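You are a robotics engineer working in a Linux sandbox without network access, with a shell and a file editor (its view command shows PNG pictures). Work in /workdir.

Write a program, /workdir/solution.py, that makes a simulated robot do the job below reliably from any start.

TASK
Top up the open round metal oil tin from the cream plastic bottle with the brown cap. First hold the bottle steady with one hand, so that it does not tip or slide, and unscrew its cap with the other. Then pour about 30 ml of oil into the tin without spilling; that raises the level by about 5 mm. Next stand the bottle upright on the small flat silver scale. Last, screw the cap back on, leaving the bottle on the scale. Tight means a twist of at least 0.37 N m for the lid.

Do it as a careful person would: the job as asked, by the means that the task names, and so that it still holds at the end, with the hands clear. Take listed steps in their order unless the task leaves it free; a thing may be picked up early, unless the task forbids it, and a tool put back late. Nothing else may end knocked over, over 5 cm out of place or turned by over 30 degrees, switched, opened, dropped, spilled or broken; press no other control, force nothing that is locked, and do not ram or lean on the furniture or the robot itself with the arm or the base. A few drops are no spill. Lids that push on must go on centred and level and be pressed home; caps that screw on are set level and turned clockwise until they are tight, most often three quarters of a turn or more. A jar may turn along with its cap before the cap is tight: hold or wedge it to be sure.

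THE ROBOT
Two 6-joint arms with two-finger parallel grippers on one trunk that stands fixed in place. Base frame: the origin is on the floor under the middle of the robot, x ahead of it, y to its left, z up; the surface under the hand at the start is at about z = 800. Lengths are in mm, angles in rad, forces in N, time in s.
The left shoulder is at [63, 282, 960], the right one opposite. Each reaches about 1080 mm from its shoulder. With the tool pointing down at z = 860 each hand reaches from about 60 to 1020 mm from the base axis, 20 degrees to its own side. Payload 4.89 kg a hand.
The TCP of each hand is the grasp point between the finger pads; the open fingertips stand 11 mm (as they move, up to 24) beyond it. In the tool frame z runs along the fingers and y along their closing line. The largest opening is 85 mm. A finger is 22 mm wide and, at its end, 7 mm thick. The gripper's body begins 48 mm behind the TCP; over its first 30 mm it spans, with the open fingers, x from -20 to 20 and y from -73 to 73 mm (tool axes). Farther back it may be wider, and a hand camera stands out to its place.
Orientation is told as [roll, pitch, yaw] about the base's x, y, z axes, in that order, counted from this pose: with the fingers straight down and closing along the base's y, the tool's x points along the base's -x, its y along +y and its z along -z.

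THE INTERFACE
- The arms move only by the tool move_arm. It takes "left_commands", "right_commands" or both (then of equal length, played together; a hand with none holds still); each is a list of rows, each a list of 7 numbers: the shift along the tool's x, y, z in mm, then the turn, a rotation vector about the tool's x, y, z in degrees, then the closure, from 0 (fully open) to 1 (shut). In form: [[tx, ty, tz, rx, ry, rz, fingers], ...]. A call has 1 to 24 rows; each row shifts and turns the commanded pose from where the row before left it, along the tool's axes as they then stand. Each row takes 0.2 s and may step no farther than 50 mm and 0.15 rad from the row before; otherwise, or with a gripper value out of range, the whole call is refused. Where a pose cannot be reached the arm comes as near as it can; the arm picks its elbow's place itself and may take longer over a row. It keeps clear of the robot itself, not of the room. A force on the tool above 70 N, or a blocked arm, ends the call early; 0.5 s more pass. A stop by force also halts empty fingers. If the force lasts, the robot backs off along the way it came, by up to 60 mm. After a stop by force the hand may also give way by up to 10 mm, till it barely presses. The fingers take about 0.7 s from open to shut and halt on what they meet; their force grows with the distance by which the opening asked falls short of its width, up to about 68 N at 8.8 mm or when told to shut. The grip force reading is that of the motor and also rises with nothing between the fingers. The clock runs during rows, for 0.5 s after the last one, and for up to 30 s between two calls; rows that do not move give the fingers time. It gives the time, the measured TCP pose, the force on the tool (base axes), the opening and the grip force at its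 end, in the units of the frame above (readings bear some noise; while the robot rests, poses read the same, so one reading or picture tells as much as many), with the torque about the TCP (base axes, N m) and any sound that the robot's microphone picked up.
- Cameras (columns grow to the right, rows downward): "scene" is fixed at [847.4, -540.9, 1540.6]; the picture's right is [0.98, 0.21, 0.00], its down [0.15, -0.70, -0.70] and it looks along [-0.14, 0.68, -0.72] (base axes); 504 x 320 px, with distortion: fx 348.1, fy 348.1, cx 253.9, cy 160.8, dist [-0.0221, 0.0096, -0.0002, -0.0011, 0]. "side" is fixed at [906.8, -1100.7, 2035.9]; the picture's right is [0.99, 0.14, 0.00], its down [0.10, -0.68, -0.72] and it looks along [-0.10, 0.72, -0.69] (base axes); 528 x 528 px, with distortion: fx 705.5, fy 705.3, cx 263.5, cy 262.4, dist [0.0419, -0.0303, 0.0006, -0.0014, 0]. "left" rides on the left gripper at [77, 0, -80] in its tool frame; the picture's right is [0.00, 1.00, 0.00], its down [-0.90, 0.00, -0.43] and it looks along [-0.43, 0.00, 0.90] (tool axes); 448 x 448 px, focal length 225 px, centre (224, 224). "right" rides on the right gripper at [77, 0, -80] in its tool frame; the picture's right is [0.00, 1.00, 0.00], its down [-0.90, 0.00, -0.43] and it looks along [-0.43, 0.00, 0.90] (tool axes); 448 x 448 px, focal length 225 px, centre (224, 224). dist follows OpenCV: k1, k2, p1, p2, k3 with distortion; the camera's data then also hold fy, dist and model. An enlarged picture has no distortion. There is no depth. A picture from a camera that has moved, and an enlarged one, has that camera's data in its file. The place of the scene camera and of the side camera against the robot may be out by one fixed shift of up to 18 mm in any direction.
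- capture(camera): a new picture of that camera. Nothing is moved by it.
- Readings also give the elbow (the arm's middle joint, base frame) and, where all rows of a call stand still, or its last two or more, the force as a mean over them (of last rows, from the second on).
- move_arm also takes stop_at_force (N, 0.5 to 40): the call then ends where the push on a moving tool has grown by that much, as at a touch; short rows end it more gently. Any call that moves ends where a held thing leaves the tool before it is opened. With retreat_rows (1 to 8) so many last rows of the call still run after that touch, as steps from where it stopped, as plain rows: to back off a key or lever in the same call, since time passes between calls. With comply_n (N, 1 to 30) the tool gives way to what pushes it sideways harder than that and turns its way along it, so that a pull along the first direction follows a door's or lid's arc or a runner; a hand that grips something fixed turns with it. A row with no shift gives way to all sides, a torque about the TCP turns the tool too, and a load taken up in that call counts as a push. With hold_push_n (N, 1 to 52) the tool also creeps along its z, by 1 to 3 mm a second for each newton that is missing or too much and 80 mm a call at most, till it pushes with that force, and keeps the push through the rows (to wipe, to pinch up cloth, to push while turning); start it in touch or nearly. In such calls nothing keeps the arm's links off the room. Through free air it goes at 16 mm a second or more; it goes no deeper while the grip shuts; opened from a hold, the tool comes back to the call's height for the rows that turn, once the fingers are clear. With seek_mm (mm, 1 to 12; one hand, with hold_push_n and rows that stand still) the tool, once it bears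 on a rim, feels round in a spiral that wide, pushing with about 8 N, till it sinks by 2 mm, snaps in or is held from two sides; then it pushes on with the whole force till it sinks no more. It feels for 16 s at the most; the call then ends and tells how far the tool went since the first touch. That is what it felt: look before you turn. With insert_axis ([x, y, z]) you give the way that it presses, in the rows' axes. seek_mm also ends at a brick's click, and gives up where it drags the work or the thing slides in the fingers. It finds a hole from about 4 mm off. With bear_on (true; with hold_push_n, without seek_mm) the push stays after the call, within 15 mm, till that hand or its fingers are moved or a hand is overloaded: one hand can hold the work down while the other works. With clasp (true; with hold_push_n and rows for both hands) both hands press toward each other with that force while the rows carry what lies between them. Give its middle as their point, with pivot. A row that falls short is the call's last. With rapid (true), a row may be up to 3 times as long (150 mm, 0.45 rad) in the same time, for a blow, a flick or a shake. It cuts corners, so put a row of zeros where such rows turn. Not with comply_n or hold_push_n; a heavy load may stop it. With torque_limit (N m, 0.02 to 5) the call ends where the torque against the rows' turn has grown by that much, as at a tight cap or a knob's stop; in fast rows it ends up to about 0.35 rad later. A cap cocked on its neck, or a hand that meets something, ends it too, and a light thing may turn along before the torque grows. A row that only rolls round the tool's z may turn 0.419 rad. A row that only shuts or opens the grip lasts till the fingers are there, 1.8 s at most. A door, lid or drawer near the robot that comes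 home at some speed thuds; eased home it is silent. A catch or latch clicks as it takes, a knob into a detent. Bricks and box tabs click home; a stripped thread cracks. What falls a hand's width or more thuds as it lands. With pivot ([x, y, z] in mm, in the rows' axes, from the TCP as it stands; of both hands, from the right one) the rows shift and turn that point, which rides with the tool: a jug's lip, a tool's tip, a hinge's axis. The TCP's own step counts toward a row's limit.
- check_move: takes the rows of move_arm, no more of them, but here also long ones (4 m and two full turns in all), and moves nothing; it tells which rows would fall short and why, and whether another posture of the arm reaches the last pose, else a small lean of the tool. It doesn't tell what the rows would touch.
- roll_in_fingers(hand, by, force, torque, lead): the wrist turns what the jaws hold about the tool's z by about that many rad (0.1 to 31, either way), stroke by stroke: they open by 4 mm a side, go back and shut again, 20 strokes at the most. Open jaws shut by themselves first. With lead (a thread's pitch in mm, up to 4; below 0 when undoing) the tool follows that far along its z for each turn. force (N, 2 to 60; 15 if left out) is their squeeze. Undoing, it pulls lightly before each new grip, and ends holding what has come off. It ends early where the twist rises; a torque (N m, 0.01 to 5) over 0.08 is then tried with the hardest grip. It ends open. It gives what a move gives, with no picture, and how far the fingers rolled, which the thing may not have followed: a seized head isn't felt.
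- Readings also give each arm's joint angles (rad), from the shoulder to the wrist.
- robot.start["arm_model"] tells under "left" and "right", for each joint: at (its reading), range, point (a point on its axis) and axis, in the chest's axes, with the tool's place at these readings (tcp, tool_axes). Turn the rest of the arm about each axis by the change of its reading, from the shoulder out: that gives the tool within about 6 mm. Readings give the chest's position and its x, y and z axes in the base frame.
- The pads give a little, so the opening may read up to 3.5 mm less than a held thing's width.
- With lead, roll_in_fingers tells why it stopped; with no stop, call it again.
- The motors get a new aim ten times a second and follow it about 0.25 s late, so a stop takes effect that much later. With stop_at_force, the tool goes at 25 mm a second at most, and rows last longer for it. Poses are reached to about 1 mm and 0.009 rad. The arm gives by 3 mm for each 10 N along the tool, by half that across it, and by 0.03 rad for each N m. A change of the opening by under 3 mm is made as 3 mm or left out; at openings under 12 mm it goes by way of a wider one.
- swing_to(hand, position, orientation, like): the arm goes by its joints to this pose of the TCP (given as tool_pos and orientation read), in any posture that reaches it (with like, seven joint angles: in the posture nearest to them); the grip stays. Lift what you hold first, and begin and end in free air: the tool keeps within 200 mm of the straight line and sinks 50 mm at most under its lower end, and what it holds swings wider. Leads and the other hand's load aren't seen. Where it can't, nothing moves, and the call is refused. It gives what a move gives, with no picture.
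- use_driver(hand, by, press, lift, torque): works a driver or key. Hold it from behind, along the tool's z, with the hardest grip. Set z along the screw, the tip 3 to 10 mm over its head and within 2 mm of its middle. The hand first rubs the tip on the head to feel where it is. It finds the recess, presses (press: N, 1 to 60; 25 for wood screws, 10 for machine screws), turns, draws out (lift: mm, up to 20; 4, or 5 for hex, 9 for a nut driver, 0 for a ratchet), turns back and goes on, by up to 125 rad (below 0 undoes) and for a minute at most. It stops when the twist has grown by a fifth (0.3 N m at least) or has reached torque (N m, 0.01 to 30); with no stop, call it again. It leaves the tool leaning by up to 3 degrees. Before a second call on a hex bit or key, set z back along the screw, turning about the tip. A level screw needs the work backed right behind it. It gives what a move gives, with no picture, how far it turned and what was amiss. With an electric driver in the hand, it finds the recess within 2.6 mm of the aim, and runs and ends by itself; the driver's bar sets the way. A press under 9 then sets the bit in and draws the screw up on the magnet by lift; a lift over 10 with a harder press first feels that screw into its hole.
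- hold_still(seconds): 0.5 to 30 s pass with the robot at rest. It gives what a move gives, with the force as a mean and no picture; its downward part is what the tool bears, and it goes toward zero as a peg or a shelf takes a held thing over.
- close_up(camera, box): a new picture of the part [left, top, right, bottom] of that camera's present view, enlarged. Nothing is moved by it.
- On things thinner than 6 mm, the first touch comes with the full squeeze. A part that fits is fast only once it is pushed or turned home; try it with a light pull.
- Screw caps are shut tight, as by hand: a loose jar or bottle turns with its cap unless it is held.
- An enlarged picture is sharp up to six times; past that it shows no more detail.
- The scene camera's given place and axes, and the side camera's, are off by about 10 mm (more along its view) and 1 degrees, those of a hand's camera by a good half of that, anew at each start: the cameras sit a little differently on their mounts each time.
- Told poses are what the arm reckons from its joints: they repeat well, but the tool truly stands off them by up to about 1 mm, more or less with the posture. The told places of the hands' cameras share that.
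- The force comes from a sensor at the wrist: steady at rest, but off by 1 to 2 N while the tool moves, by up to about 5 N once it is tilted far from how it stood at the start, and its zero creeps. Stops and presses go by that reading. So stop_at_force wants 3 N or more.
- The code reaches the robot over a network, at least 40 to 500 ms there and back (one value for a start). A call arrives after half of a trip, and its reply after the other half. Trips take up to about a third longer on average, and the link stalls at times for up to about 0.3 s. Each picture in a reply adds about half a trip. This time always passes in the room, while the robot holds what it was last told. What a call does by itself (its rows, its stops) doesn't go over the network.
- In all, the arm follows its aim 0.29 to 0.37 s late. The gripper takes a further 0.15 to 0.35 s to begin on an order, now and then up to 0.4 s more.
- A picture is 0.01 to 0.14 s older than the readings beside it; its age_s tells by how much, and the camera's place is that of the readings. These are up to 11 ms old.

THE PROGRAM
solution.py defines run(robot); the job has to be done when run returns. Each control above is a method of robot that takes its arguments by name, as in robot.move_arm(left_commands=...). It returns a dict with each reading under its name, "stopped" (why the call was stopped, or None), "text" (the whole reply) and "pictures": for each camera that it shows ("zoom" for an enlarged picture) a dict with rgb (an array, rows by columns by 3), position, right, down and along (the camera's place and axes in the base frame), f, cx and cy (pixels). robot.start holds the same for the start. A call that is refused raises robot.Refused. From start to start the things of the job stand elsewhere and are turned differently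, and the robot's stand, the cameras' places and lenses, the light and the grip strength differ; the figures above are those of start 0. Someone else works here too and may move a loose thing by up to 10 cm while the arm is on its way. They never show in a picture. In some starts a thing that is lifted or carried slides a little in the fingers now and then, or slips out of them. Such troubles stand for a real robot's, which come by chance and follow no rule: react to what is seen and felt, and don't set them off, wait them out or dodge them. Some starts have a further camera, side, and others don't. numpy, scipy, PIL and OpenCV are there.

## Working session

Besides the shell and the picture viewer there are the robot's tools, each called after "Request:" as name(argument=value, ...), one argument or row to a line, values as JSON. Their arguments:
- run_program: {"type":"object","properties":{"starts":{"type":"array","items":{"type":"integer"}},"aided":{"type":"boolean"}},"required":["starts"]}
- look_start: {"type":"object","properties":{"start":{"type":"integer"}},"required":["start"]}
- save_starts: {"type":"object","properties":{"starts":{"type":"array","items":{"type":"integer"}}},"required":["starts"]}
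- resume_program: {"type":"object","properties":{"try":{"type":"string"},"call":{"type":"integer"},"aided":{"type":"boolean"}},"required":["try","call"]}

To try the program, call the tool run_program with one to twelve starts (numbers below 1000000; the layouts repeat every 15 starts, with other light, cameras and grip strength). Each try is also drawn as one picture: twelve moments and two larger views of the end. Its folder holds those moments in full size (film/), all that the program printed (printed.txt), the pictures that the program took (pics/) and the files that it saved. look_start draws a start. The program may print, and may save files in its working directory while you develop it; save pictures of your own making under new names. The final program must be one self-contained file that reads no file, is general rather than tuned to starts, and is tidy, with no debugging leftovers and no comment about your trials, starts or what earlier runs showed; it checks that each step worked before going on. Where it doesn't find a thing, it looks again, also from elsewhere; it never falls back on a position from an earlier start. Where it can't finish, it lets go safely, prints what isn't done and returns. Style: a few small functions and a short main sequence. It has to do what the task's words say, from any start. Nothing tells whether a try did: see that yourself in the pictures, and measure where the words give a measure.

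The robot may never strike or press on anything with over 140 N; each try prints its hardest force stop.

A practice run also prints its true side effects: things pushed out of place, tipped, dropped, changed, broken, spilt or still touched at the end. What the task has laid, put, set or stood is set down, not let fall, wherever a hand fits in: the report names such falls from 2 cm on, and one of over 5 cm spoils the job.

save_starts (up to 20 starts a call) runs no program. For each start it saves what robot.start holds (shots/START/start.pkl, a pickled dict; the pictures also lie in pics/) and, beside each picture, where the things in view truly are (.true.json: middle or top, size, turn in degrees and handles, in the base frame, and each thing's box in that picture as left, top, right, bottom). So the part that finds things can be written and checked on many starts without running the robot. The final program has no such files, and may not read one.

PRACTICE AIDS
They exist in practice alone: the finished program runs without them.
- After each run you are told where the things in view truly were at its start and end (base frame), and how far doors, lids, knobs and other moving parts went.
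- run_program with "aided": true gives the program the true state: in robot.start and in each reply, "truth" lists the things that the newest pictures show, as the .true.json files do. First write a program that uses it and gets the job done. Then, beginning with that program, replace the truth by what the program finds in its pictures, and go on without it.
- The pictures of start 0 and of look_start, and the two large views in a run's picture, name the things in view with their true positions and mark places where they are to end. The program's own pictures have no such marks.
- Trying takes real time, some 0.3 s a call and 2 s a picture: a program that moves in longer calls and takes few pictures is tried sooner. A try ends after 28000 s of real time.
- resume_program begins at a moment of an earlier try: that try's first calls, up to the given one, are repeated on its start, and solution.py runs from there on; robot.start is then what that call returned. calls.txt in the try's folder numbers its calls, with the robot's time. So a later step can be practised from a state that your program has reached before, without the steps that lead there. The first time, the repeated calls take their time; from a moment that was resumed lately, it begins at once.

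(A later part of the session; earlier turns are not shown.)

View /workdir/my/a.png

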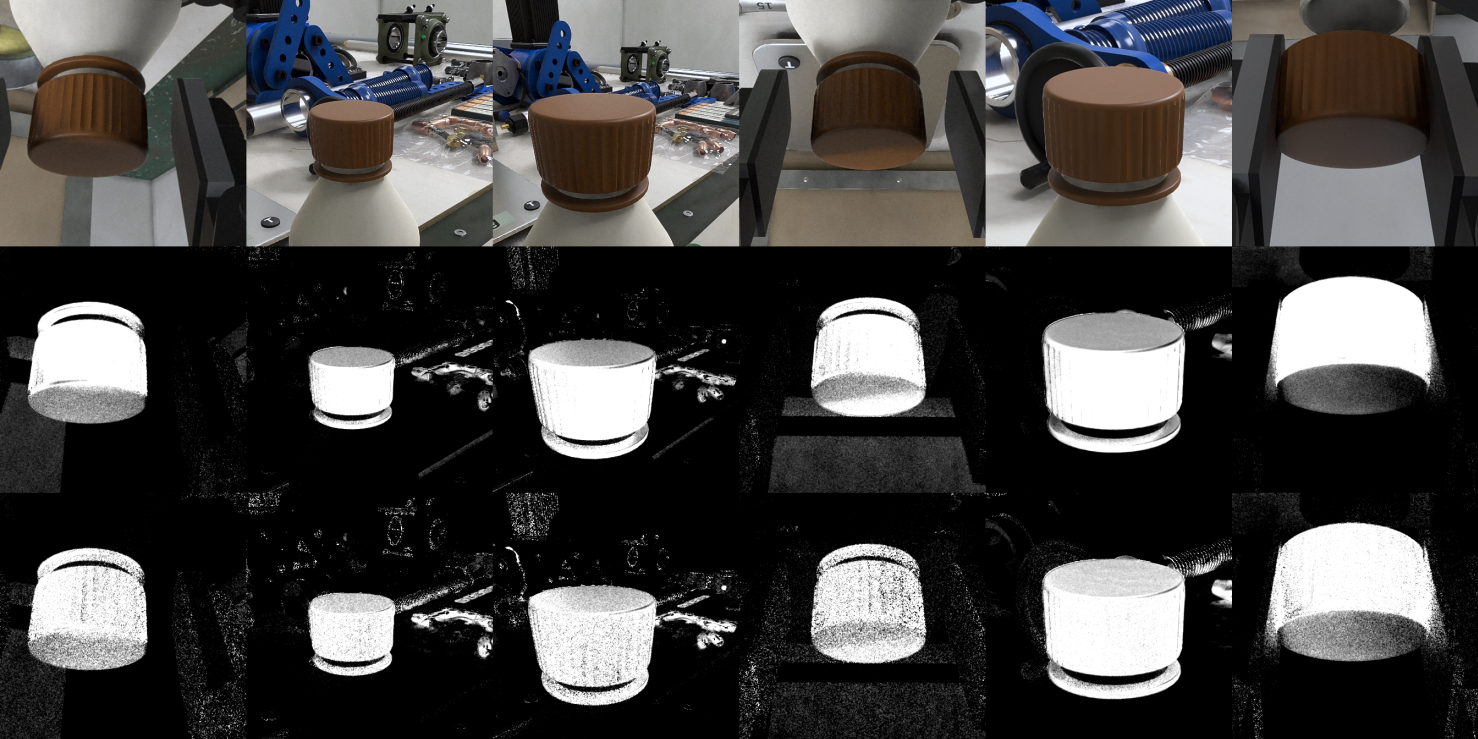

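```bash
cd /workdir && wc -l src/main.py && sed -n 1,420p src/main.py
```

```text
660 src/main.py
"""Tops up the oil tin from the bottle, stands the bottle on the scale and screws its cap back on.

The left hand holds and carries the bottle; the right hand works the cap and watches the oil.
All things are found in the hand cameras' pictures. Lengths are in mm and angles in degrees.
The place of a thing is the middle of its foot; that of a cap is the foot of a bottle that it would shut.
"""
from collections import namedtuple

import cv2
import numpy as np
from scipy.optimize import least_squares
from scipy.signal import fftconvolve
from scipy.spatial.transform import Rotation

UP = np.array([0.0, 0.0, 1.0])
TOOL_DOWN = np.diag([-1.0, 1.0, -1.0])
CAMERA_IN_TOOL = np.array([77.0, 0.0, -80.0])
TABLE = 800.0
BOTTLE_WIDTH, GRIP_HEIGHT, MOUTH_HEIGHT = 54.0, 83.0, 158.0
CAP_WIDTH, CAP_MIDDLE, CAP_PITCH = 29.5, 153.0, 5.0
TIN_INSIDE = 44.0
DOSE_ML = 30.0
SWELL_ML = 2.5  # running oil seems to stand higher by this much
POUR_HEADING = 3
TIGHT_NM = 0.37


class Trouble(Exception):
    """A step did not work."""


# ---------------------------------------------------------------- geometry

def turn(axis, degrees):
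    return Rotation.from_rotvec(np.multiply(axis, degrees), degrees=True).as_matrix()


def toward(heading):
    return turn(UP, heading)[:, 0]


def bearing(vector):
    return np.degrees(np.arctan2(vector[1], vector[0]))


def tool_axes(heading, lean, camera_on_top):
    """Fingers that lean from straight down toward the heading and close along a level line."""
    return turn(UP, heading) @ turn([0, 1, 0], -lean) @ TOOL_DOWN @ turn(UP, 180 * camera_on_top)


def rings(*radii_and_heights):
    """Points on level circles about the z axis."""
    angles = np.radians(np.arange(2, 360, 4))
    return np.concatenate([np.c_[r * np.cos(angles), r * np.sin(angles), np.full(90, z)] for r, z in radii_and_heights])


def slab(length, width, corner, height):
    """Points round a level rectangle with rounded corners."""
    circle = rings((corner, height))
    return circle + np.sign(circle) * [length / 2 - corner, width / 2 - corner, 0]


def placed(body, pose):
    """The body's points at a pose: a place, and a heading if the body isn't round."""
    return body @ turn(UP, pose[3:].sum()).T + pose[:3]


# ---------------------------------------------------------------- what the things look like

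def ramp(value, none, full):
    return np.clip((value - none) / (full - none), 0, 1)


def brightness(rgb):
    return np.log(rgb + 20)


def tints(rgb):
    """How much redder than green, and how much greener than blue, each pixel is."""
    red, green, blue = np.moveaxis(np.log(rgb + 8), -1, 0)
    return red - green, green - blue


def cap_brown(rgb):
    return ramp(np.minimum(*tints(rgb)), 0.05, 0.45)


def oil_olive(rgb):
    red, yellow = tints(rgb)
    return ramp(yellow - 2 * np.abs(red), 0.1, 0.3)


def display_mint(rgb):
    red, yellow = tints(rgb)
    return ramp(red, -0.04, -0.09) * ramp(red, -0.35, -0.25) * ramp(yellow, -0.08, -0.02) * ramp(rgb[..., 1], 70, 110)


# body: points whose hull is the outline; edges: the image that shows that outline, to so many mm;
# colour: what shows on the top face, and on what share of it; headings: the ways it may be turned;
# cover: points whose hull hides a part of the outline.
Thing = namedtuple("Thing", "name body edges sharpness colour share headings cover", defaults=(None,) * 4)
BOTTLE = Thing("bottle", rings((14, 161), (15, 160), (15, 141), (14.3, 140)), cap_brown, 0.6, cap_brown, 0.9)
COLLAR = Thing("bottle's collar", rings((14.3, 142), (15, 141), (14.3, 140)), cap_brown, 0.6,
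               cover=rings((13, 143), (13.5, 160)))
CAP = Thing("cap", rings((14, 161), (15, 160), (15, 145)), brightness, 0.6)
TIN = Thing("tin", rings((44.5, 40)), brightness, 2.0, oil_olive, 0.15)
SCALE = Thing("scale", slab(220, 166, 18, 18), brightness, 5.0, display_mint, 0.015, range(-90, 90, 5))


# ---------------------------------------------------------------- vision

class View:
    """A picture with its camera's place, corrected for the camera's mount and colour cast."""

    def __init__(self, picture, mount, white=1.0):
        told = np.c_[picture["right"], picture["down"], picture["along"]]
        self.rgb = (picture["rgb"] / white).astype(np.float32)
        self.place = picture["position"] + told @ mount[:3]
        self.axes = told @ turn(mount[3:], 1)
        self.f, self.centre = picture["f"], np.array([picture["cx"], picture["cy"]]) - 0.5

    def project(self, points):
        local = (points - self.place) @ self.axes
        return self.centre + self.f * local[..., :2] / np.maximum(local[..., 2:], 1.0)

    def colours(self, points):
        return sample(self.rgb, self.project(points))


def sample(image, pixels):
    """The image's values at a table of pixels; NaN outside it."""
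    return cv2.remap(image, pixels.astype(np.float32), None, cv2.INTER_LINEAR, borderValue=(np.nan,) * 3)


def find_edges(image, pixels, normals, reach):
    """The strongest edge along each pixel's normal, and its strength. A grey image has to fall there."""
    steps = np.linspace(-reach, reach, 41)
    lines = pixels[:, None] + steps[:, None] * normals[:, None]
    half = max(0.7, reach / 16) * normals[:, None]
    fall = np.nan_to_num(sample(image, lines - half) - sample(image, lines + half))
    strength = (np.linalg.norm(fall, axis=2) if fall.ndim == 3 else np.maximum(fall, 0)) + 1e-6
    best = np.argmax(strength * (1 - 0.6 * (steps / reach) ** 2), axis=1)
    weights = strength ** 3 * (np.abs(steps - steps[best, None]) <= max(1.0, reach / 12))
    return pixels + (weights @ steps / weights.sum(1))[:, None] * normals, strength.max(1)


def outline(view, body, count=72):
    """Evenly spaced points on the outline of a convex body, as blends of its points, and the normals there."""
    pixels = view.project(body)
    hull = cv2.convexHull(pixels.astype(np.float32), returnPoints=False)[:, 0]
    hull = np.r_[hull, hull[0]]
    sides = np.diff(pixels[hull], axis=0)
    ends = np.r_[0, np.cumsum(np.linalg.norm(sides, axis=1))]
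    at = np.interp((np.arange(count) + 0.5) / count * ends[-1], ends, np.arange(len(ends)))
    side, part = at.astype(int), at[:, None] % 1
    points = np.eye(len(body))
    normals = sides[side][:, ::-1] * [1, -1]
    return (1 - part) * points[hull[side]] + part * points[hull[side + 1]], normals / np.hypot(*normals.T)[:, None]


def fit_outline(view, thing, pose):
    """Moves the thing till its outline lies on edges. Gives its pose and the share of the outline that fits."""
    image = thing.edges(view.rgb)
    scale = view.f / np.linalg.norm(placed(thing.body, pose).mean(0) - view.place)
    for reach in np.maximum(2.0, scale * np.geomspace(12, thing.sharpness, 6)):
        blend, normals = outline(view, placed(thing.body, pose))
        points = blend @ thing.body
        if thing.cover is not None:
            cover = cv2.convexHull(view.project(placed(thing.cover, pose)).astype(np.float32))
            seen = [cv2.pointPolygonTest(cover, tuple(pixel), False) < 0 for pixel in view.project(placed(points, pose))]
            points, normals = points[seen], normals[seen]
        edges, strength = find_edges(image, view.project(placed(points, pose)), normals, reach)
        weights = np.minimum(1, strength / np.percentile(strength, 60))

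        def misses(step):
            return ((view.project(placed(points, pose + step)) - edges) * normals).sum(1)

        pose = pose + least_squares(lambda step: np.r_[weights * misses(step), 0.02 * step], 0 * pose,
                                    loss="cauchy", f_scale=reach / 6).x
    return pose, np.mean((np.abs(misses(0)) < reach / 3) & (weights > 0.15))


def edge_directions(image, faint):
    """Each pixel's edge as a complex number whose angle is twice its direction; edges over faint count as 1."""
    slope = np.nan_to_num(np.atleast_3d(cv2.Sobel(image, -1, 1, 0) + 1j * cv2.Sobel(image, -1, 0, 1)))
    return (slope ** 2).sum(2) / ((np.abs(slope) ** 2).sum(2) + faint ** 2)


def spot(views, thing, cell=2.5):
    """The likeliest poses on the bench of a thing's top face, from its edges and colour as seen from above."""
    top = thing.body[:, 2].max()
    x, y = np.mgrid[400:1150:cell, -450:450:cell]
    plans = [view.colours(np.dstack([x, y, np.full_like(x, TABLE + top)])) for view in views]
    edges = np.mean([edge_directions(cv2.GaussianBlur(brightness(plan), (0, 0), 1.5), 0.2) for plan in plans], axis=0)
    colour = np.mean([np.nan_to_num(thing.colour(plan)) for plan in plans], axis=0)
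    size = int(np.hypot(*thing.body[:, :2].T).max() / cell) + 3
    headings, scores = thing.headings or [0], []
    for heading in headings:
        corners = (thing.body[:90] @ turn(UP, heading).T)[:, 1::-1] / cell + size
        face = cv2.fillConvexPoly(np.zeros((2 * size + 1,) * 2, np.float32), np.int32(16 * corners), 1, shift=4)
        border = edge_directions(face, 2)
        scores.append(fftconvolve(edges, border.conj() / np.abs(border).sum(), "same").real
                      * ramp(fftconvolve(colour, face / face.sum(), "same"), 0, thing.share))
    scores = np.array(scores)
    for _ in range(3):
        k, i, j = np.unravel_index(scores.argmax(), scores.shape)
        note("   spot", thing.name, x[i, j], y[i, j], headings[k], round(scores.max(), 3))  # DEV
        if scores[k, i, j] > 0.03:
            yield np.array([x[i, j], y[i, j], TABLE, headings[k]][:4 if thing.headings else 3])
        scores[:, np.hypot(x - x[i, j], y - y[i, j]) < size * cell / 2] = 0


def pad_edges():
    """Points on the silhouettes of the open finger pads in the tool frame, each with its edge's run and outside."""
    edges = [((11, 43.5, 8), (11, 47.5, 8), (0, 0, 1), 8),
             ((5, 42.6, 11), (-5, 42.6, 11), (0, -1, 0), 8),
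             ((-11, 42.6, 4), (-11, 42.6, -22), (0, -1, 0), 14)]
    one = np.array([(point, np.subtract(end, start), outside)
                    for start, end, outside, count in edges for point in np.linspace(start, end, count)])
    return np.concatenate([one, one * [1, -1, 1]]).transpose(1, 0, 2)


def calibrate(pictures, place, axes):
    """A hand camera's mount error, from where it shows its own fingers, and its colour cast."""
    brightest = np.max([picture["rgb"] for picture in pictures], axis=0).astype(np.float32)
    dark = -brightness(brightest.mean(2))
    points, runs, outsides = pad_edges() @ axes.T
    points += place
    told = View(pictures[-1], np.zeros(6))
    normals = (told.project(points + 0.01 * runs) - told.project(points))[:, ::-1] * [1, -1]
    outward = np.sign(((told.project(points + outsides) - told.project(points)) * normals).sum(1))
    normals *= (outward / np.hypot(*normals.T))[:, None]
    shifts = np.mgrid[-20:21:1.5, -20:21:1.5, -20:21:1.5].reshape(3, -1).T
    pixels = told.project(points - (shifts @ told.axes.T)[:, None])
    contrast = np.clip(sample(dark, pixels - 2.5 * normals) - sample(dark, pixels + 2.5 * normals), -1, 0.5)
    mount = np.r_[shifts[np.nanargmax(contrast.mean(1))], 0, 0, 0]
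    for reach in (5, 3, 2):
        edges, _ = find_edges(dark, View(pictures[-1], mount).project(points), normals, reach)
        mount = least_squares(lambda m: np.r_[((View(pictures[-1], m).project(points) - edges) * normals).sum(1),
                                              m[3:] * [3, 3, 1]], mount, loss="soft_l1", f_scale=0.3).x
    light = brightest[brightest.mean(2) > np.median(brightest)]
    return mount, np.median(light / light.mean(1, keepdims=True), axis=0)


def oil_depth(view, tin):
    """How far under the rim the oil stands: where the tin's far wall darkens."""
    depths = np.arange(4, 39, 0.05)
    wall = TIN_INSIDE * np.array([toward(bearing(tin - view.place) + side) for side in range(-45, 46)])
    red = brightness(view.colours(tin + wall + (40 - depths)[:, None, None] * UP))[..., 0]
    fall = np.maximum(np.median(np.nan_to_num(red[:-20] - red[20:]), axis=1), 0)
    weights = fall ** 3 * (np.abs(depths[10:-10] - depths[10 + fall.argmax()]) < 1.2)
    return weights @ depths[10:-10] / (weights.sum() + 1e-9)


# ---------------------------------------------------------------- the arms

class Arm:
    """One arm with its gripper and its camera."""

    def __init__(self, robot, hand):
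        self.robot, self.hand = robot, hand
        self.mount, self.white, self.closure = np.zeros(6), 1.0, 0.0
        self.read(robot.start)

    def read(self, reply):
        self.place, angles, self.force, self.torque, self.width = (
            np.array(reply[f"{self.hand}_{key}"]) for key in ("tool_pos", "orientation", "wrist_force", "torque", "width"))
        self.force = np.array(reply.get(f"{self.hand}_mean force", self.force))
        self.axes = Rotation.from_euler("xyz", angles).as_matrix() @ TOOL_DOWN
        self.time, self.picture = reply["time"], None
        trace(self, reply)  # DEV
        return reply["stopped"]

    def rows(self, poses, step, degrees):
        rows, place, axes = [], self.place, self.axes
        for new_place, new_axes in poses:
            spin = Rotation.from_matrix(axes.T @ new_axes).as_rotvec(degrees=True)
            count = int(max(np.linalg.norm(new_place - place) / step, np.linalg.norm(spin) / degrees) + 0.999) or 1
            rows += [np.r_[(new_place - place) @ axes @ turn(spin, k / count) / count, spin / count, self.closure].tolist()
                     for k in range(count)]
            place, axes = new_place, new_axes
        return rows

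    def move(self, *poses, step=40, degrees=7.5, **limits):
        """Goes through poses (place, axes); tells whether one of the limits ended the move."""
        rows = self.rows(poses, step, degrees)
        for first in range(0, len(rows), 24):
            stopped = self.read(self.robot.move_arm(**{f"{self.hand}_commands": rows[first:first + 24]}, **limits))
            if stopped and not limits:
                raise Trouble(stopped)
            if stopped:
                return True
        if np.linalg.norm(self.place - poses[-1][0]) > 10:
            raise Trouble(f"the {self.hand} hand does not reach its aim")
        return False

    def swing(self, place, axes, posture):
        angles = Rotation.from_matrix(axes @ TOOL_DOWN).as_euler("xyz").tolist()
        if self.read(self.robot.swing_to(hand=self.hand, position=place.tolist(), orientation=angles, like=posture)):
            raise Trouble(f"the {self.hand} arm was stopped in its swing")

    def shift(self, by, **options):
        return self.move((self.place + by, self.axes), **options)

    def rest(self, rows=3):
        self.move(*[(self.place, self.axes)] * rows)

    def open_to(self, width):
        self.closure = 1 - width / 85
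        self.rest(1)

    def reaches(self, pose):
        reply = self.robot.check_move(**{f"{self.hand}_commands": self.rows([pose], 200, 30)})
        return not any("fall short" in key for key in reply)

    def look(self):
        self.picture = self.robot.capture(camera=self.hand)["pictures"][self.hand]
        return View(self.picture, self.mount, self.white)

    def close_up(self, points):
        """An enlarged view of the points, or None if they are out of sight."""
        pixels = (self.look() if self.picture is None else View(self.picture, self.mount)).project(points)
        middle, half = pixels.mean(0), max(38, 0.75 * np.ptp(pixels, axis=0).max())
        size = self.picture["rgb"].shape[1::-1]
        if np.any(middle < 0) or np.any(middle > size):
            return None
        box = np.r_[np.maximum(middle - half, 0), np.minimum(middle + half, size)].astype(int).tolist()
        return View(self.robot.close_up(camera=self.hand, box=box)["pictures"]["zoom"], self.mount, self.white)


LOOKOUTS = {"left": [((620, 310, 1080), -48, 58), ((560, 150, 1080), 5, 62), ((560, 230, 1090), -22, 45)],
            "right": [((640, -280, 1100), 50, 35), ((560, -30, 1130), -5, 35), ((560, -220, 1150), 25, 28)]}
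CAMERA_ON_TOP_POSTURE = [-0.4, 0.3, 0.0, 1.6, -0.8, -0.6, -1.0]


def lookout(arm, number):
    place, heading, lean = LOOKOUTS[arm.hand][number]
    return np.array(place, float), tool_axes(heading, lean, arm.hand == "left")


def measure(arm, thing, guess, leeway=12):
    """The thing's pose from a close-up round the guess, or None if it isn't there."""
    view = arm.close_up(placed(thing.body, guess))
    if view is None:
        return None
    pose, share = fit_outline(view, thing, guess)
    show(arm, view, thing, guess, pose, share)  # DEV
    return pose if share > 0.5 and abs(pose[2] - guess[2]) < leeway else None


def search(arms, thing, views=()):
    """The thing's pose from the views at hand, or else from new ones taken from one lookout after another."""
    views = list(views) or [arm.look() for arm in arms]
    for number in range(4):
        for guess in spot(views, thing):
            for arm in arms:
                pose = measure(arm, thing, guess)
                if pose is not None:
                    return pose
        if number < 3:
            for arm in arms:
                arm.move((arm.place + max(0, 1080 - arm.place[2]) * UP, arm.axes), lookout(arm, number))
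            views = views[-2:] + [arm.look() for arm in arms]
    raise Trouble(f"the {thing.name} was not found")


# ---------------------------------------------------------------- holding the bottle and the cap

def side_heading(foot):
    """The heading from which the left hand takes a bottle that stands there."""
    return bearing(foot - [60, 420, 0])


def bottle_hold(foot, back=0, rise=0):
    heading = side_heading(foot)
    return foot + (GRIP_HEIGHT + rise) * UP - back * toward(heading), tool_axes(heading, 80, True)


def cap_hold(foot, heading, rise=0):
    axes = tool_axes(heading, 25, False)
    return foot + (CAP_MIDDLE + rise) * UP - 11 * axes[:, 2], axes


def stroke_headings(right, foot):
    """The headings between which the right hand can turn the cap, clear of the left hand; None if out of reach."""
    first = side_heading(foot) + 45
    for stroke in (60, 45, 30):
        if right.reaches(cap_hold(foot, first + stroke + 3, 45)):
            return first, first + stroke
    return None


def grip(arm, width, name):
    arm.open_to(0)
    if abs(arm.width - width) > 3:
        raise Trouble(f"the {name} is not between the fingers")


def twist(arm, foot, angle, pitch=CAP_PITCH, degrees=7.5, **limits):
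    """Turns the hand about the bottle's axis, following the thread; tells whether a limit stopped it."""
    angles = np.linspace(0, angle, int(abs(angle) / degrees + 0.999) + 1)[1:]
    poses = [(foot + turn(UP, a) @ (arm.place - foot) + a / 360 * pitch * UP, turn(UP, a) @ arm.axes) for a in angles]
    return arm.move(*poses, **limits)


def comes_off(right):
    """Whether the cap follows a light pull."""
    right.rest()
    before = right.force[2]
    right.shift(4 * UP, step=2)
    right.rest()
    note("   pull", round(right.force[2] - before, 1))  # DEV
    if before - right.force[2] < 2.5 and right.force[2] > -4:
        return True
    right.shift(-4 * UP)
    return False


class Job:
    def __init__(self, robot):
```

```bash
cd /workdir && sed -n 420,1000p src/main.py
```

```text
    def __init__(self, robot):
        self.robot = robot
        self.left, self.right = Arm(robot, "left"), Arm(robot, "right")
        self.bottle = self.tin = self.scale = self.cap_in_hand = None
        self.roll = 0.0


# ---------------------------------------------------------------- the steps

def find_things(job):
    left, right = job.left, job.right
    pictures = {arm: [job.robot.start["pictures"][arm.hand]] for arm in (left, right)}
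    for number in range(3):
        for arm in (right, left):
            place, axes = lookout(arm, number)
            if arm is left and number == 0:
                left.swing(place, axes, CAMERA_ON_TOP_POSTURE)
            else:
                arm.move((place, axes))
            arm.look()
            pictures[arm].append(arm.picture)
    views = []
    for arm in (left, right):
        arm.mount, arm.white = calibrate(pictures[arm], arm.place, arm.axes)
        note(arm.hand, "mount", arm.mount, arm.white)  # DEV
        views += [View(picture, arm.mount, arm.white) for picture in pictures[arm][1:]]
    job.bottle = search((left, right), BOTTLE, views)
    job.tin = search((left, right), TIN, views)
    job.scale = search((right, left), SCALE, views)


def hold_bottle(job):
    left = job.left
    for _ in range(4):
        for back, rise in ((130, 130), (85, 30), (45, 5), (0, 0)):
            left.move(bottle_hold(job.bottle, back, rise))
            seen = measure(left, BOTTLE, job.bottle)
            if seen is None or np.linalg.norm(seen - job.bottle) > (8 if back < 50 else 25):
                break
            job.bottle = seen
        else:
            left.move(bottle_hold(job.bottle))
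            return grip(left, BOTTLE_WIDTH, "bottle")
        left.move(bottle_hold(job.bottle, max(back, 85), max(rise, 30)), bottle_hold(job.bottle, 130, 130))
        job.bottle = search((left,), BOTTLE)
    raise Trouble("the bottle did not stay in place")


def unscrew_cap(job):
    right = job.right
    strokes = stroke_headings(right, job.bottle)
    if strokes is None:
        raise Trouble("the cap is out of reach")
    first, last = strokes
    right.open_to(48)
    right.move(cap_hold(job.bottle, first, 45))
    cap = measure(right, BOTTLE, job.bottle)
    if cap is None:
        raise Trouble("the cap was not seen on the bottle")
    for _ in range(16):
        right.move(cap_hold(cap, first), step=15)
        grip(right, CAP_WIDTH, "cap")
        twist(right, cap, last - first, degrees=5)
        cap = cap + (last - first) / 360 * CAP_PITCH * UP
        if comes_off(right):
            break
        right.open_to(48)
    else:
        raise Trouble("the cap did not come off")
    right.shift(18 * UP, step=6)
    neck, held = measure(right, COLLAR, job.bottle), measure(right, CAP, cap + 22 * UP)
    if neck is None or held is None or abs(right.width - CAP_WIDTH) > 3:
        raise Trouble("the cap is not in the hand")
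    job.cap_in_hand = (np.r_[neck[:2], right.place[2] + 11 * right.axes[2, 2] - CAP_MIDDLE] - right.place) @ right.axes
    note("INHAND", job.cap_in_hand + CAP_MIDDLE * UP @ right.axes, (held + CAP_MIDDLE * UP - right.place) @ right.axes)  # DEV
    right.move(cap_hold(job.bottle, last, 45), lookout(right, 0))


def pour_pose(tin, roll):
    """The left hand's pose for a roll of the bottle, its mouth low over the tin from 40 degrees on."""
    upright = tool_axes(POUR_HEADING, 80, True)
    axes = upright @ turn(UP, roll)
    along = axes @ upright.T @ UP
    lowest = np.interp(roll, [25, 50], [70, 28])
    mouth = tin + max(97, lowest + MOUTH_HEIGHT * along[2] + BOTTLE_WIDTH / 2 * np.hypot(*along[:2])) * UP
    mouth += np.interp(roll, [0, 40], [112, 12]) * toward(POUR_HEADING + 90)
    return mouth - (MOUTH_HEIGHT - GRIP_HEIGHT) * along, axes


def tin_lookout(tin):
    axes = tool_axes(52, 33, False)
    return tin - 235 * toward(52) + 215 * UP - axes @ CAMERA_IN_TOOL, axes


def tilt(job, roll):
    rolls = np.linspace(job.roll, roll, int(abs(roll - job.roll) / 7) + 2)[1:]
    job.left.move(*[pour_pose(job.tin, roll) for roll in rolls])
    job.roll = roll


def oil_in_tin(job):
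    """The oil in the tin in ml, counted from a full tin; None if the tin is no longer in its place."""
    view = job.right.close_up(placed(TIN.body, job.tin))
    seen, share = fit_outline(view, TIN, job.tin)
    if share < 0.4 or np.linalg.norm(seen - job.tin) > 8:
        show(job.right, view, TIN, job.tin, seen, share)  # DEV
        return None
    return -oil_depth(view, job.tin) * np.pi * TIN_INSIDE ** 2 / 1000


def come_to_tin(job):
    """Brings the upright bottle beside the tin and the right camera before it."""
    for _ in range(4):
        job.left.move(pour_pose(job.tin, 0), step=25)
        job.right.move(tin_lookout(job.tin))
        aimed, job.tin = job.tin, measure(job.right, TIN, job.tin)
        if job.tin is None:
            job.tin = search((job.right,), TIN)
        if np.linalg.norm(job.tin - aimed) < 20:
            return
        job.right.move(lookout(job.right, 0))
    raise Trouble("the tin did not stay in place")


def trickle(job, goal):
    """Tilts the bottle only as far as keeps a thin stream running, till the tin will hold the goal."""
    oil, then, rate = oil_in_tin(job), job.left.time, 0.0
    while oil is not None and oil + 1.6 * rate < goal + SWELL_ML and job.roll < 125:
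        tilt(job, job.roll + (np.interp(job.roll, [65, 82], [2, 1]) if rate < 0.4 else 0.5 * (rate < 1.2)))
        before, oil = oil, oil_in_tin(job)
        if oil is not None:
            rate, then = max(0.0, (oil - before) / (job.left.time - then)), job.left.time
            note("POUR", round(job.roll, 1), round(oil - goal + DOSE_ML, 1), round(rate, 1)) if oil - goal + DOSE_ML > 0.8 else None  # DEV


def pour_oil(job):
    left, right = job.left, job.right
    left.shift(70 * UP, step=15)
    measure(left, COLLAR, left.place - GRIP_HEIGHT * UP)  # DEV
    come_to_tin(job)
    start = oil_in_tin(job)
    note("START", start)  # DEV
    tilt(job, 45)
    trickle(job, start + DOSE_ML)
    tilt(job, job.roll - 14)
    left.rest(10)
    note("POURED", round(oil_in_tin(job) - start, 1), "roll", job.roll + 14)  # DEV
    tilt(job, 0)
    measure(left, COLLAR, left.place - GRIP_HEIGHT * UP)  # DEV
    right.move(lookout(right, 0))


def stand_on_scale(job):
    left, right = job.left, job.right
    job.scale = search((right,), SCALE)
    spot = np.r_[job.scale[:2], TABLE + 18] - 10 * toward(side_heading(job.scale[:3]))
    left.move(bottle_hold(spot, 0, 55), bottle_hold(spot, 0, 15), step=25)
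    if not left.shift(-30 * UP, step=1.5, stop_at_force=3):
        raise Trouble("the bottle did not meet the scale")
    left.open_to(66)
    foot = measure(left, COLLAR, spot)
    if foot is None:
        raise Trouble("the bottle does not stand on the scale")
    job.bottle = foot
    left.move(bottle_hold(foot))
    grip(left, BOTTLE_WIDTH, "bottle")


def seat_cap(job, heading):
    """Sets the held cap on the neck, feeling round if it meets the rim. Gives the neck's and the cap's place."""
    right = job.right
    right.move(cap_hold(job.bottle, heading, 45), cap_hold(job.bottle, heading, 26))
    neck = measure(right, COLLAR, job.bottle)
    if neck is None:
        raise Trouble("the bottle's neck was not seen")
    seen = measure(right, CAP, right.place + right.axes @ job.cap_in_hand)  # DEV
    note("INHAND", (seen + CAP_MIDDLE * UP - right.place) @ right.axes if seen is not None else None)  # DEV
    axes = right.axes
    for aside in [0 * UP] + [radius * toward(heading + angle) for radius in (1.5, 3) for angle in (0, 180, 60, 240, 120, 300)]:
        for _ in range(2):
            right.move((neck + aside + 17 * UP - axes @ job.cap_in_hand, axes))
        right.shift(-18 * UP, step=1.5, stop_at_force=4)
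        cap = right.place + right.axes @ job.cap_in_hand
        note("SEAT", aside, cap - neck)  # DEV
        if cap[2] - neck[2] < 7.5:
            return neck, np.r_[neck[:2], cap[2]]
        right.shift(5 * UP)
    raise Trouble("the cap did not go on the neck")


def tighten(right, cap):
    """Turns the cap on by single degrees and lets it go. Gives the twist that it bore."""
    loose, twists = right.torque[2], []
    for _ in range(6):
        twist(right, cap, -1)
        twists.append(right.torque[2])
        if twists[-1] - loose > 0.6:
            break
    right.open_to(48)
    note("TIGHT", np.array(twists) - right.torque[2])  # DEV
    return np.mean(twists[-2:]) - right.torque[2]


def screw_cap_on(job):
    right = job.right
    first, last = stroke_headings(right, job.bottle)
    neck, cap = seat_cap(job, last)
    turned = 0
    for _ in range(14):
        right.open_to(48)
        right.move(cap_hold(cap, last))
        grip(right, CAP_WIDTH, "cap")
        before = bearing(right.axes[:, 2])
        stopped = twist(right, cap, first - last, degrees=2.5, torque_limit=0.35)
        stroke = before - bearing(right.axes[:, 2])
        turned, cap = turned + stroke, cap - stroke / 360 * CAP_PITCH * UP
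        if stopped and tighten(right, cap) > TIGHT_NM + 0.03:
            break
    else:
        raise Trouble("the cap did not get tight")
    note("TURNED", round(turned), cap - neck)  # DEV
    right.move(cap_hold(cap, bearing(right.axes[:, 2]), 45))
    measure(job.left, BOTTLE, job.bottle)  # DEV


def let_go(job):
    left, right = job.left, job.right
    right.move(lookout(right, 0))
    left.open_to(85)
    left.move(bottle_hold(job.bottle, 85, 30), bottle_hold(job.bottle, 130, 130))


def run(robot):
    job = Job(robot)
    try:
        for step in (find_things, hold_bottle, unscrew_cap, pour_oil, stand_on_scale, screw_cap_on, let_go):
            note("==", step.__name__)
            step(job)
    except Trouble as t:
        note("TROUBLE", t); print("TROUBLE", t)
        job.left.look(); job.right.look()
```

```bash
cd /workdir && cat build.py dev/debug.py summ.py fm.py ld.py; ls; ls runs | tail -30
```

```text
import sys
s=open('src/main.py').read()
if len(sys.argv)>1 and sys.argv[1]=='final':
    s=''.join(l for l in s.splitlines(True) if not l.rstrip().endswith('# DEV'))
else:
    s+=open('dev/debug.py').read()
    for extra in sys.argv[1:]: s+='\n'+open(extra).read()
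open('solution.py','w').write(s); compile(s,'solution.py','exec')

np.set_printoptions(precision=2, suppress=True, linewidth=200)
_LOG = open("log.txt", "w")
_T = [0.0, 0]


def note(*a):
    print(f"{_T[0]:6.1f}", *a, file=_LOG, flush=True)


def trace(arm, reply):
    _T[0] = reply["time"]
    extra = {k: str(v)[:90] for k, v in reply.items() if not k.startswith(("left_", "right_", "chest")) and k not in ("time", "text", "stopped", "pictures", "truth", "arm_model") and "allow a turn" not in k}
    note("      .", arm.hand[0], arm.place, "F", arm.force, "T", arm.torque, "w", arm.width, (reply["stopped"] or "")[:110], extra or "")


def show(arm, view, thing, guess, pose, share):
    _T[1] += 1
    note("   fit", _T[1], arm.hand, thing.name, pose, "d", pose - guess, round(share, 2))
    im = np.clip(view.rgb, 0, 255).astype(np.uint8).copy()
    for p, c in ((guess, (255, 0, 255)), (pose, (0, 255, 0))):
        b, _ = outline(view, placed(thing.body, p))
        for u in view.project(b @ placed(thing.body, p))[::1 if p is pose else 3]:
            cv2.circle(im, tuple(int(round(v)) for v in np.clip(u, -999, 999)), 1, c, -1)
    cv2.putText(im, f"{_T[1]} {arm.hand[0]} {thing.name} {share:.2f}", (4, 16), 0, 0.55, (255, 0, 0), 2)
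    cv2.imwrite(f"fit{_T[1]:03}.jpg", im[:, :, ::-1])
    import pickle
    pickle.dump((view.rgb.astype(np.float16), view.place, view.axes, view.f, view.centre, thing.name, guess), open(f"fit{_T[1]:03}.pkl", "wb"))
import sys,glob,re
for d in sorted(glob.glob(f'runs/{sys.argv[1]}*'),key=lambda s:int(s.split('start')[1])):
    L=open(d+'/log.txt').read().splitlines(); g=lambda k:[re.sub(r'\s+',' ',l.split(k,1)[1]).strip() for l in L if k in l and '   . ' not in l]
    fits=[(float(l.split()[-1]),l.split()[2]) for l in L if ' fit ' in l]
    print(d[5:],'t',L[-1].split()[0],'pull',','.join(g(' pull')),'| POURED',g('POURED'),'| SEAT',[x[x.rindex('['):] for x in g('SEAT')],'| TURNED',[x.split()[0] for x in g('TURNED')],'| TIGHT',g('TIGHT'),'| low fits',[f for f in fits if f[0]<0.6],g('TROUBLE') or '')
import sys,cv2,glob
from mont import mont
d=glob.glob(f'runs/{sys.argv[1]}*')[0]; fs=sorted(glob.glob(d+'/fit*.jpg'))
if len(sys.argv)>4: fs=[f'{d}/fit{int(k):03}.jpg' if k.isdigit() else glob.glob(f'{d}/{k}')[0] for k in sys.argv[4:]]
ims=[cv2.imread(f)[:,:,::-1] for f in fs]; ims=[cv2.resize(i,None,fx=448/max(i.shape),fy=448/max(i.shape)) for i in ims]
mont(ims,int(sys.argv[2]),'my/a.png',float(sys.argv[3]))
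import glob,pickle,time,sys
exec(open('src/main.py').read()); np.set_printoptions(precision=2,suppress=True,linewidth=200)
from mont import mont
def note(*a): pass
TH={t.name:t for t in globals().values() if isinstance(t,Thing)}
def load(f):
    rgb,p,a,ff,c,name,g=pickle.load(open(f,'rb')); v=View.__new__(View); v.rgb,v.place,v.axes,v.f,v.centre=rgb.astype(np.float32),p,a,ff,c
    return v,TH.get(name),g
def draw(v,th,p,k=2,gamma=0.6):
    im=cv2.resize((255*(np.clip(v.rgb,0,255)/255)**gamma).astype(np.uint8),None,fx=k,fy=k,interpolation=cv2.INTER_CUBIC); b,_=outline(v,placed(th.body,p))
    for u in v.project(b@placed(th.body,p)): cv2.circle(im,tuple(int(x) for x in np.clip((u+.5)*k,-999,2999)),1,(0,255,0),-1)
    return im
build.py
dev
fm.py
kin.py
ld.py
mm.py
mont.py
my
pics
plot.py
runs
shots
solution.py
src
start0
summ.py
survey.py
t1.py
t10.py
t11.py
t12.py
t13.py
t14.py
t15.py
t16.py
t17.py
t2.py
t3.py
t4.py
t5.py
t6.py
t7.py
t8.py
t9.py
002_start9
003_start9
004_start9
005_start9
006_start9
008_start0
008_start3
009_start1
009_start10
009_start11
009_start12
009_start13
009_start14
009_start2
009_start4
009_start5
009_start6
009_start7
009_start8
010_start5
011_start5
013_start15
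013_start18
```

```bash
cd /workdir && cat t17.py t14.py mont.py; ls runs/013_start15 runs/013_start15/film; grep -v '   \. ' runs/013_start15/log.txt; ls shots shots/1
```

```text
exec(open('ld.py').read())
import os
if not os.path.exists('my/capset.pkl'):
    S=[]
    for d in sorted(glob.glob('runs/00[89]_*'),key=lambda s:int(s.split('start')[1])):
        D=pickle.load(open(d+'/data.pkl','rb'))
        C={h:calibrate([D[h+str(k)]['pic'] for k in range(4)],D[h+'3']['p'],D[h+'3']['R']) for h in('left','right')}
        for k,h in(('prez','left'),('atz','left'),('abovez','right'),('downz','right')):
            S.append((d[9:]+k,View(D[k]['pic'],*C[h]),np.array([t for t in D[k]['truth'] if t['name']=='lid'][0]['centre'])-153*UP))
    for n in(4,5,9,13,17): S.append((f's18_{n}',load(f'runs/013_start18/fit{n:03}.pkl')[0],np.array([620,-144,800.])))
    pickle.dump([(a,v.__dict__,c) for a,v,c in S],open('my/capset.pkl','wb'))
S=[]
for a,dd,c in pickle.load(open('my/capset.pkl','rb')): v=View.__new__(View); v.__dict__=dd; S.append((a,v,c))
def t2(rgb,o):
    r,g,b=np.moveaxis(np.log(rgb+o),-1,0); return r-g,g-b
F={'old':cap_brown,'red.05-.3':lambda c:ramp(tints(c)[0],0.05,0.3),'red.08-.25':lambda c:ramp(tints(c)[0],0.08,0.25),'red o3':lambda c:ramp(t2(c,3)[0],0.08,0.28),
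 'hue':lambda c:ramp(t2(c,4)[0]-0.4*np.maximum(t2(c,4)[1],0),0.02,0.18)}
if __name__=='__main__':
  rng=np.random.default_rng(0)
  for name,f in F.items():
    E=[];Q=[]
    for a,v,c in S:
        p,q=fit_outline(v,BOTTLE._replace(edges=f),c+rng.normal(0,2,3)); E.append(p-c); Q.append(q)
    E=np.array(E); n=np.linalg.norm(E,axis=1); print(name,'bad',[(S[i][0],round(n[i],1)) for i in np.where(n>3)[0]],'minq',np.sort(Q)[:5],'meanq',np.mean(Q).round(2),'\n   mean',E[:56].reshape(14,4,3).mean(0).ravel(),'\n   sd',E[:56].reshape(14,4,3).std(0).ravel())
  sel=[S[i][1] for i in(3,12,13,15,57)]+[load('runs/013_start15/fit010.pkl')[0]]
  mont([np.clip(v.rgb,0,255).astype(np.uint8) for v in sel]+[np.dstack([(255*F[k](v.rgb)).astype(np.uint8)]*3) for k in('red.05-.3','hue') for v in sel],6,'my/a.png',0.55)
import glob,pickle,time,sys
exec(open('src/main.py').read()); np.set_printoptions(precision=2,suppress=True,linewidth=200)
exec(open('kin.py').read().split('class')[0]); exec('def tool'+open('kin.py').read().split('def tool')[1])
print(np.abs(tool(20,30,True)-tool_axes(20,30,True)).max(),np.abs(tool(20,30,False)-tool_axes(20,30,False)).max())
S=[]
def note(*a): S.append(a[-1])
for d in sorted(glob.glob('runs/00[89]_*'),key=lambda s:int(s.split('start')[1])):
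    D=pickle.load(open(d+'/data.pkl','rb')); T={}; views=[]
    for k in D: T.update({t['name']:t for t in D[k]['truth']})
    for h in('left','right'):
        m,w=calibrate([D[h+str(k)]['pic'] for k in range(4)],D[h+'3']['p'],D[h+'3']['R']); views+=[View(D[h+str(k)]['pic'],m,w) for k in(1,2,3)]
    txt=''; t0=time.time()
    for th,c in((BOTTLE,T['lid']['centre']),(TIN,T['open oil tin']['centre']),(SCALE,np.array(T['small parts scale pan']['top'])-[18,0,0])):
        S.clear(); g=list(spot(views,th)); txt+=f' | {g[0][:2]-c[:2]} {g[0][3:]} {np.array(S)}'
    print(f'{d[9:]:8}',txt,round(time.time()-t0,1))
import pickle,numpy as np,cv2,sys
def mont(ims,cols,path,scale=1):
    h=max(i.shape[0] for i in ims);w=max(i.shape[1] for i in ims)
    rows=(len(ims)+cols-1)//cols
    M=np.zeros((rows*h,cols*w,3),np.uint8)
    for k,i in enumerate(ims):
        M[k//cols*h:k//cols*h+i.shape[0],k%cols*w:k%cols*w+i.shape[1]]=i
    if scale!=1: M=cv2.resize(M,None,fx=scale,fy=scale,interpolation=cv2.INTER_AREA if scale<1 else cv2.INTER_CUBIC)
    cv2.imwrite(path,M[:,:,::-1])
if __name__=='__main__':
  for cam in ['scene','side','left','right']:
    ims=[]
    for n in range(15):
        s=pickle.load(open(f'shots/{n}/start.pkl','rb'))
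        i=s['pictures'][cam]['rgb'].copy()
        cv2.putText(i,str(n),(5,25),0,0.9,(255,0,0),2)
        ims.append(i)
    mont(ims,4,f'my/all_{cam}.png')
runs/013_start15:
calls.txt
film
film.png
fit001.jpg
fit001.pkl
fit002.jpg
fit002.pkl
fit003.jpg
fit003.pkl
fit004.jpg
fit004.pkl
fit005.jpg
fit005.pkl
fit006.jpg
fit006.pkl
fit007.jpg
fit007.pkl
fit008.jpg
fit008.pkl
fit009.jpg
fit009.pkl
fit010.jpg
fit010.pkl
log.txt
pics
printed.txt
solution.py

runs/013_start15/film:
00_0s.png
01_12s.png
02_17s.png
03_28s.png
04_34s.png
05_48s.png
06_55s.png
07_69s.png
08_76s.png
09_90s.png
10_97s.png
11_103s.png
   0.0 == find_things
  15.5 left mount [-0.52 -1.34 -6.05  0.15  0.04  0.35] [1.   1.01 0.99]
  15.5 right mount [-3.05 -1.5  11.85  0.13 -0.01 -0.69] [1.02 1.   0.98]
  15.5    spot bottle 807.5 135.0 0 0.29
  15.5    fit 1 left bottle [811.75 137.52 798.65] d [ 4.25  2.52 -1.35] 0.6
  15.5    spot tin 975.0 120.0 0 0.446
  15.5    fit 2 left tin [981.1  117.41 793.37] d [ 6.1  -2.59 -6.63] 0.72
  15.5    spot scale 937.5 -95.0 0 0.638
  15.5    fit 3 right scale [926.19 -99.15 801.49   0.09] d [-11.31  -4.15   1.49   0.09] 0.93
  15.5 == hold_bottle
  19.1    fit 4 left bottle [812.45 137.56 800.  ] d [0.71 0.05 1.35] 0.79
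  21.1    fit 5 left bottle [812.78 136.74 800.49] d [ 0.33 -0.83  0.49] 0.81
  22.8    fit 6 left bottle [813.06 136.15 800.74] d [ 0.28 -0.59  0.25] 0.89
  24.4    fit 7 left bottle [812.83 135.97 801.27] d [-0.23 -0.17  0.53] 0.81
  28.0 == unscrew_cap
  33.7    fit 8 right bottle [811.34 136.45 800.75] d [-1.5   0.48 -0.52] 0.83
  45.3    pull -6.4
  59.3    pull -8.3
  72.5    pull -7.5
  87.2    pull -8.1
 100.8    pull -0.2
 102.1    fit 9 right bottle's collar [811.61 136.26 800.37] d [-1.23  0.28 -0.9 ] 1.0
 102.1    fit 10 right cap [813.91 135.56 825.47] d [ 2.58 -0.89 -1.44] 0.36
 102.1 TROUBLE the cap is not in the hand
shots:
0
1
10
11
12
13
14
15
16
17
18
19
2
3
4
5
6
7
8
9

shots/1:
pics
start.pkl
```

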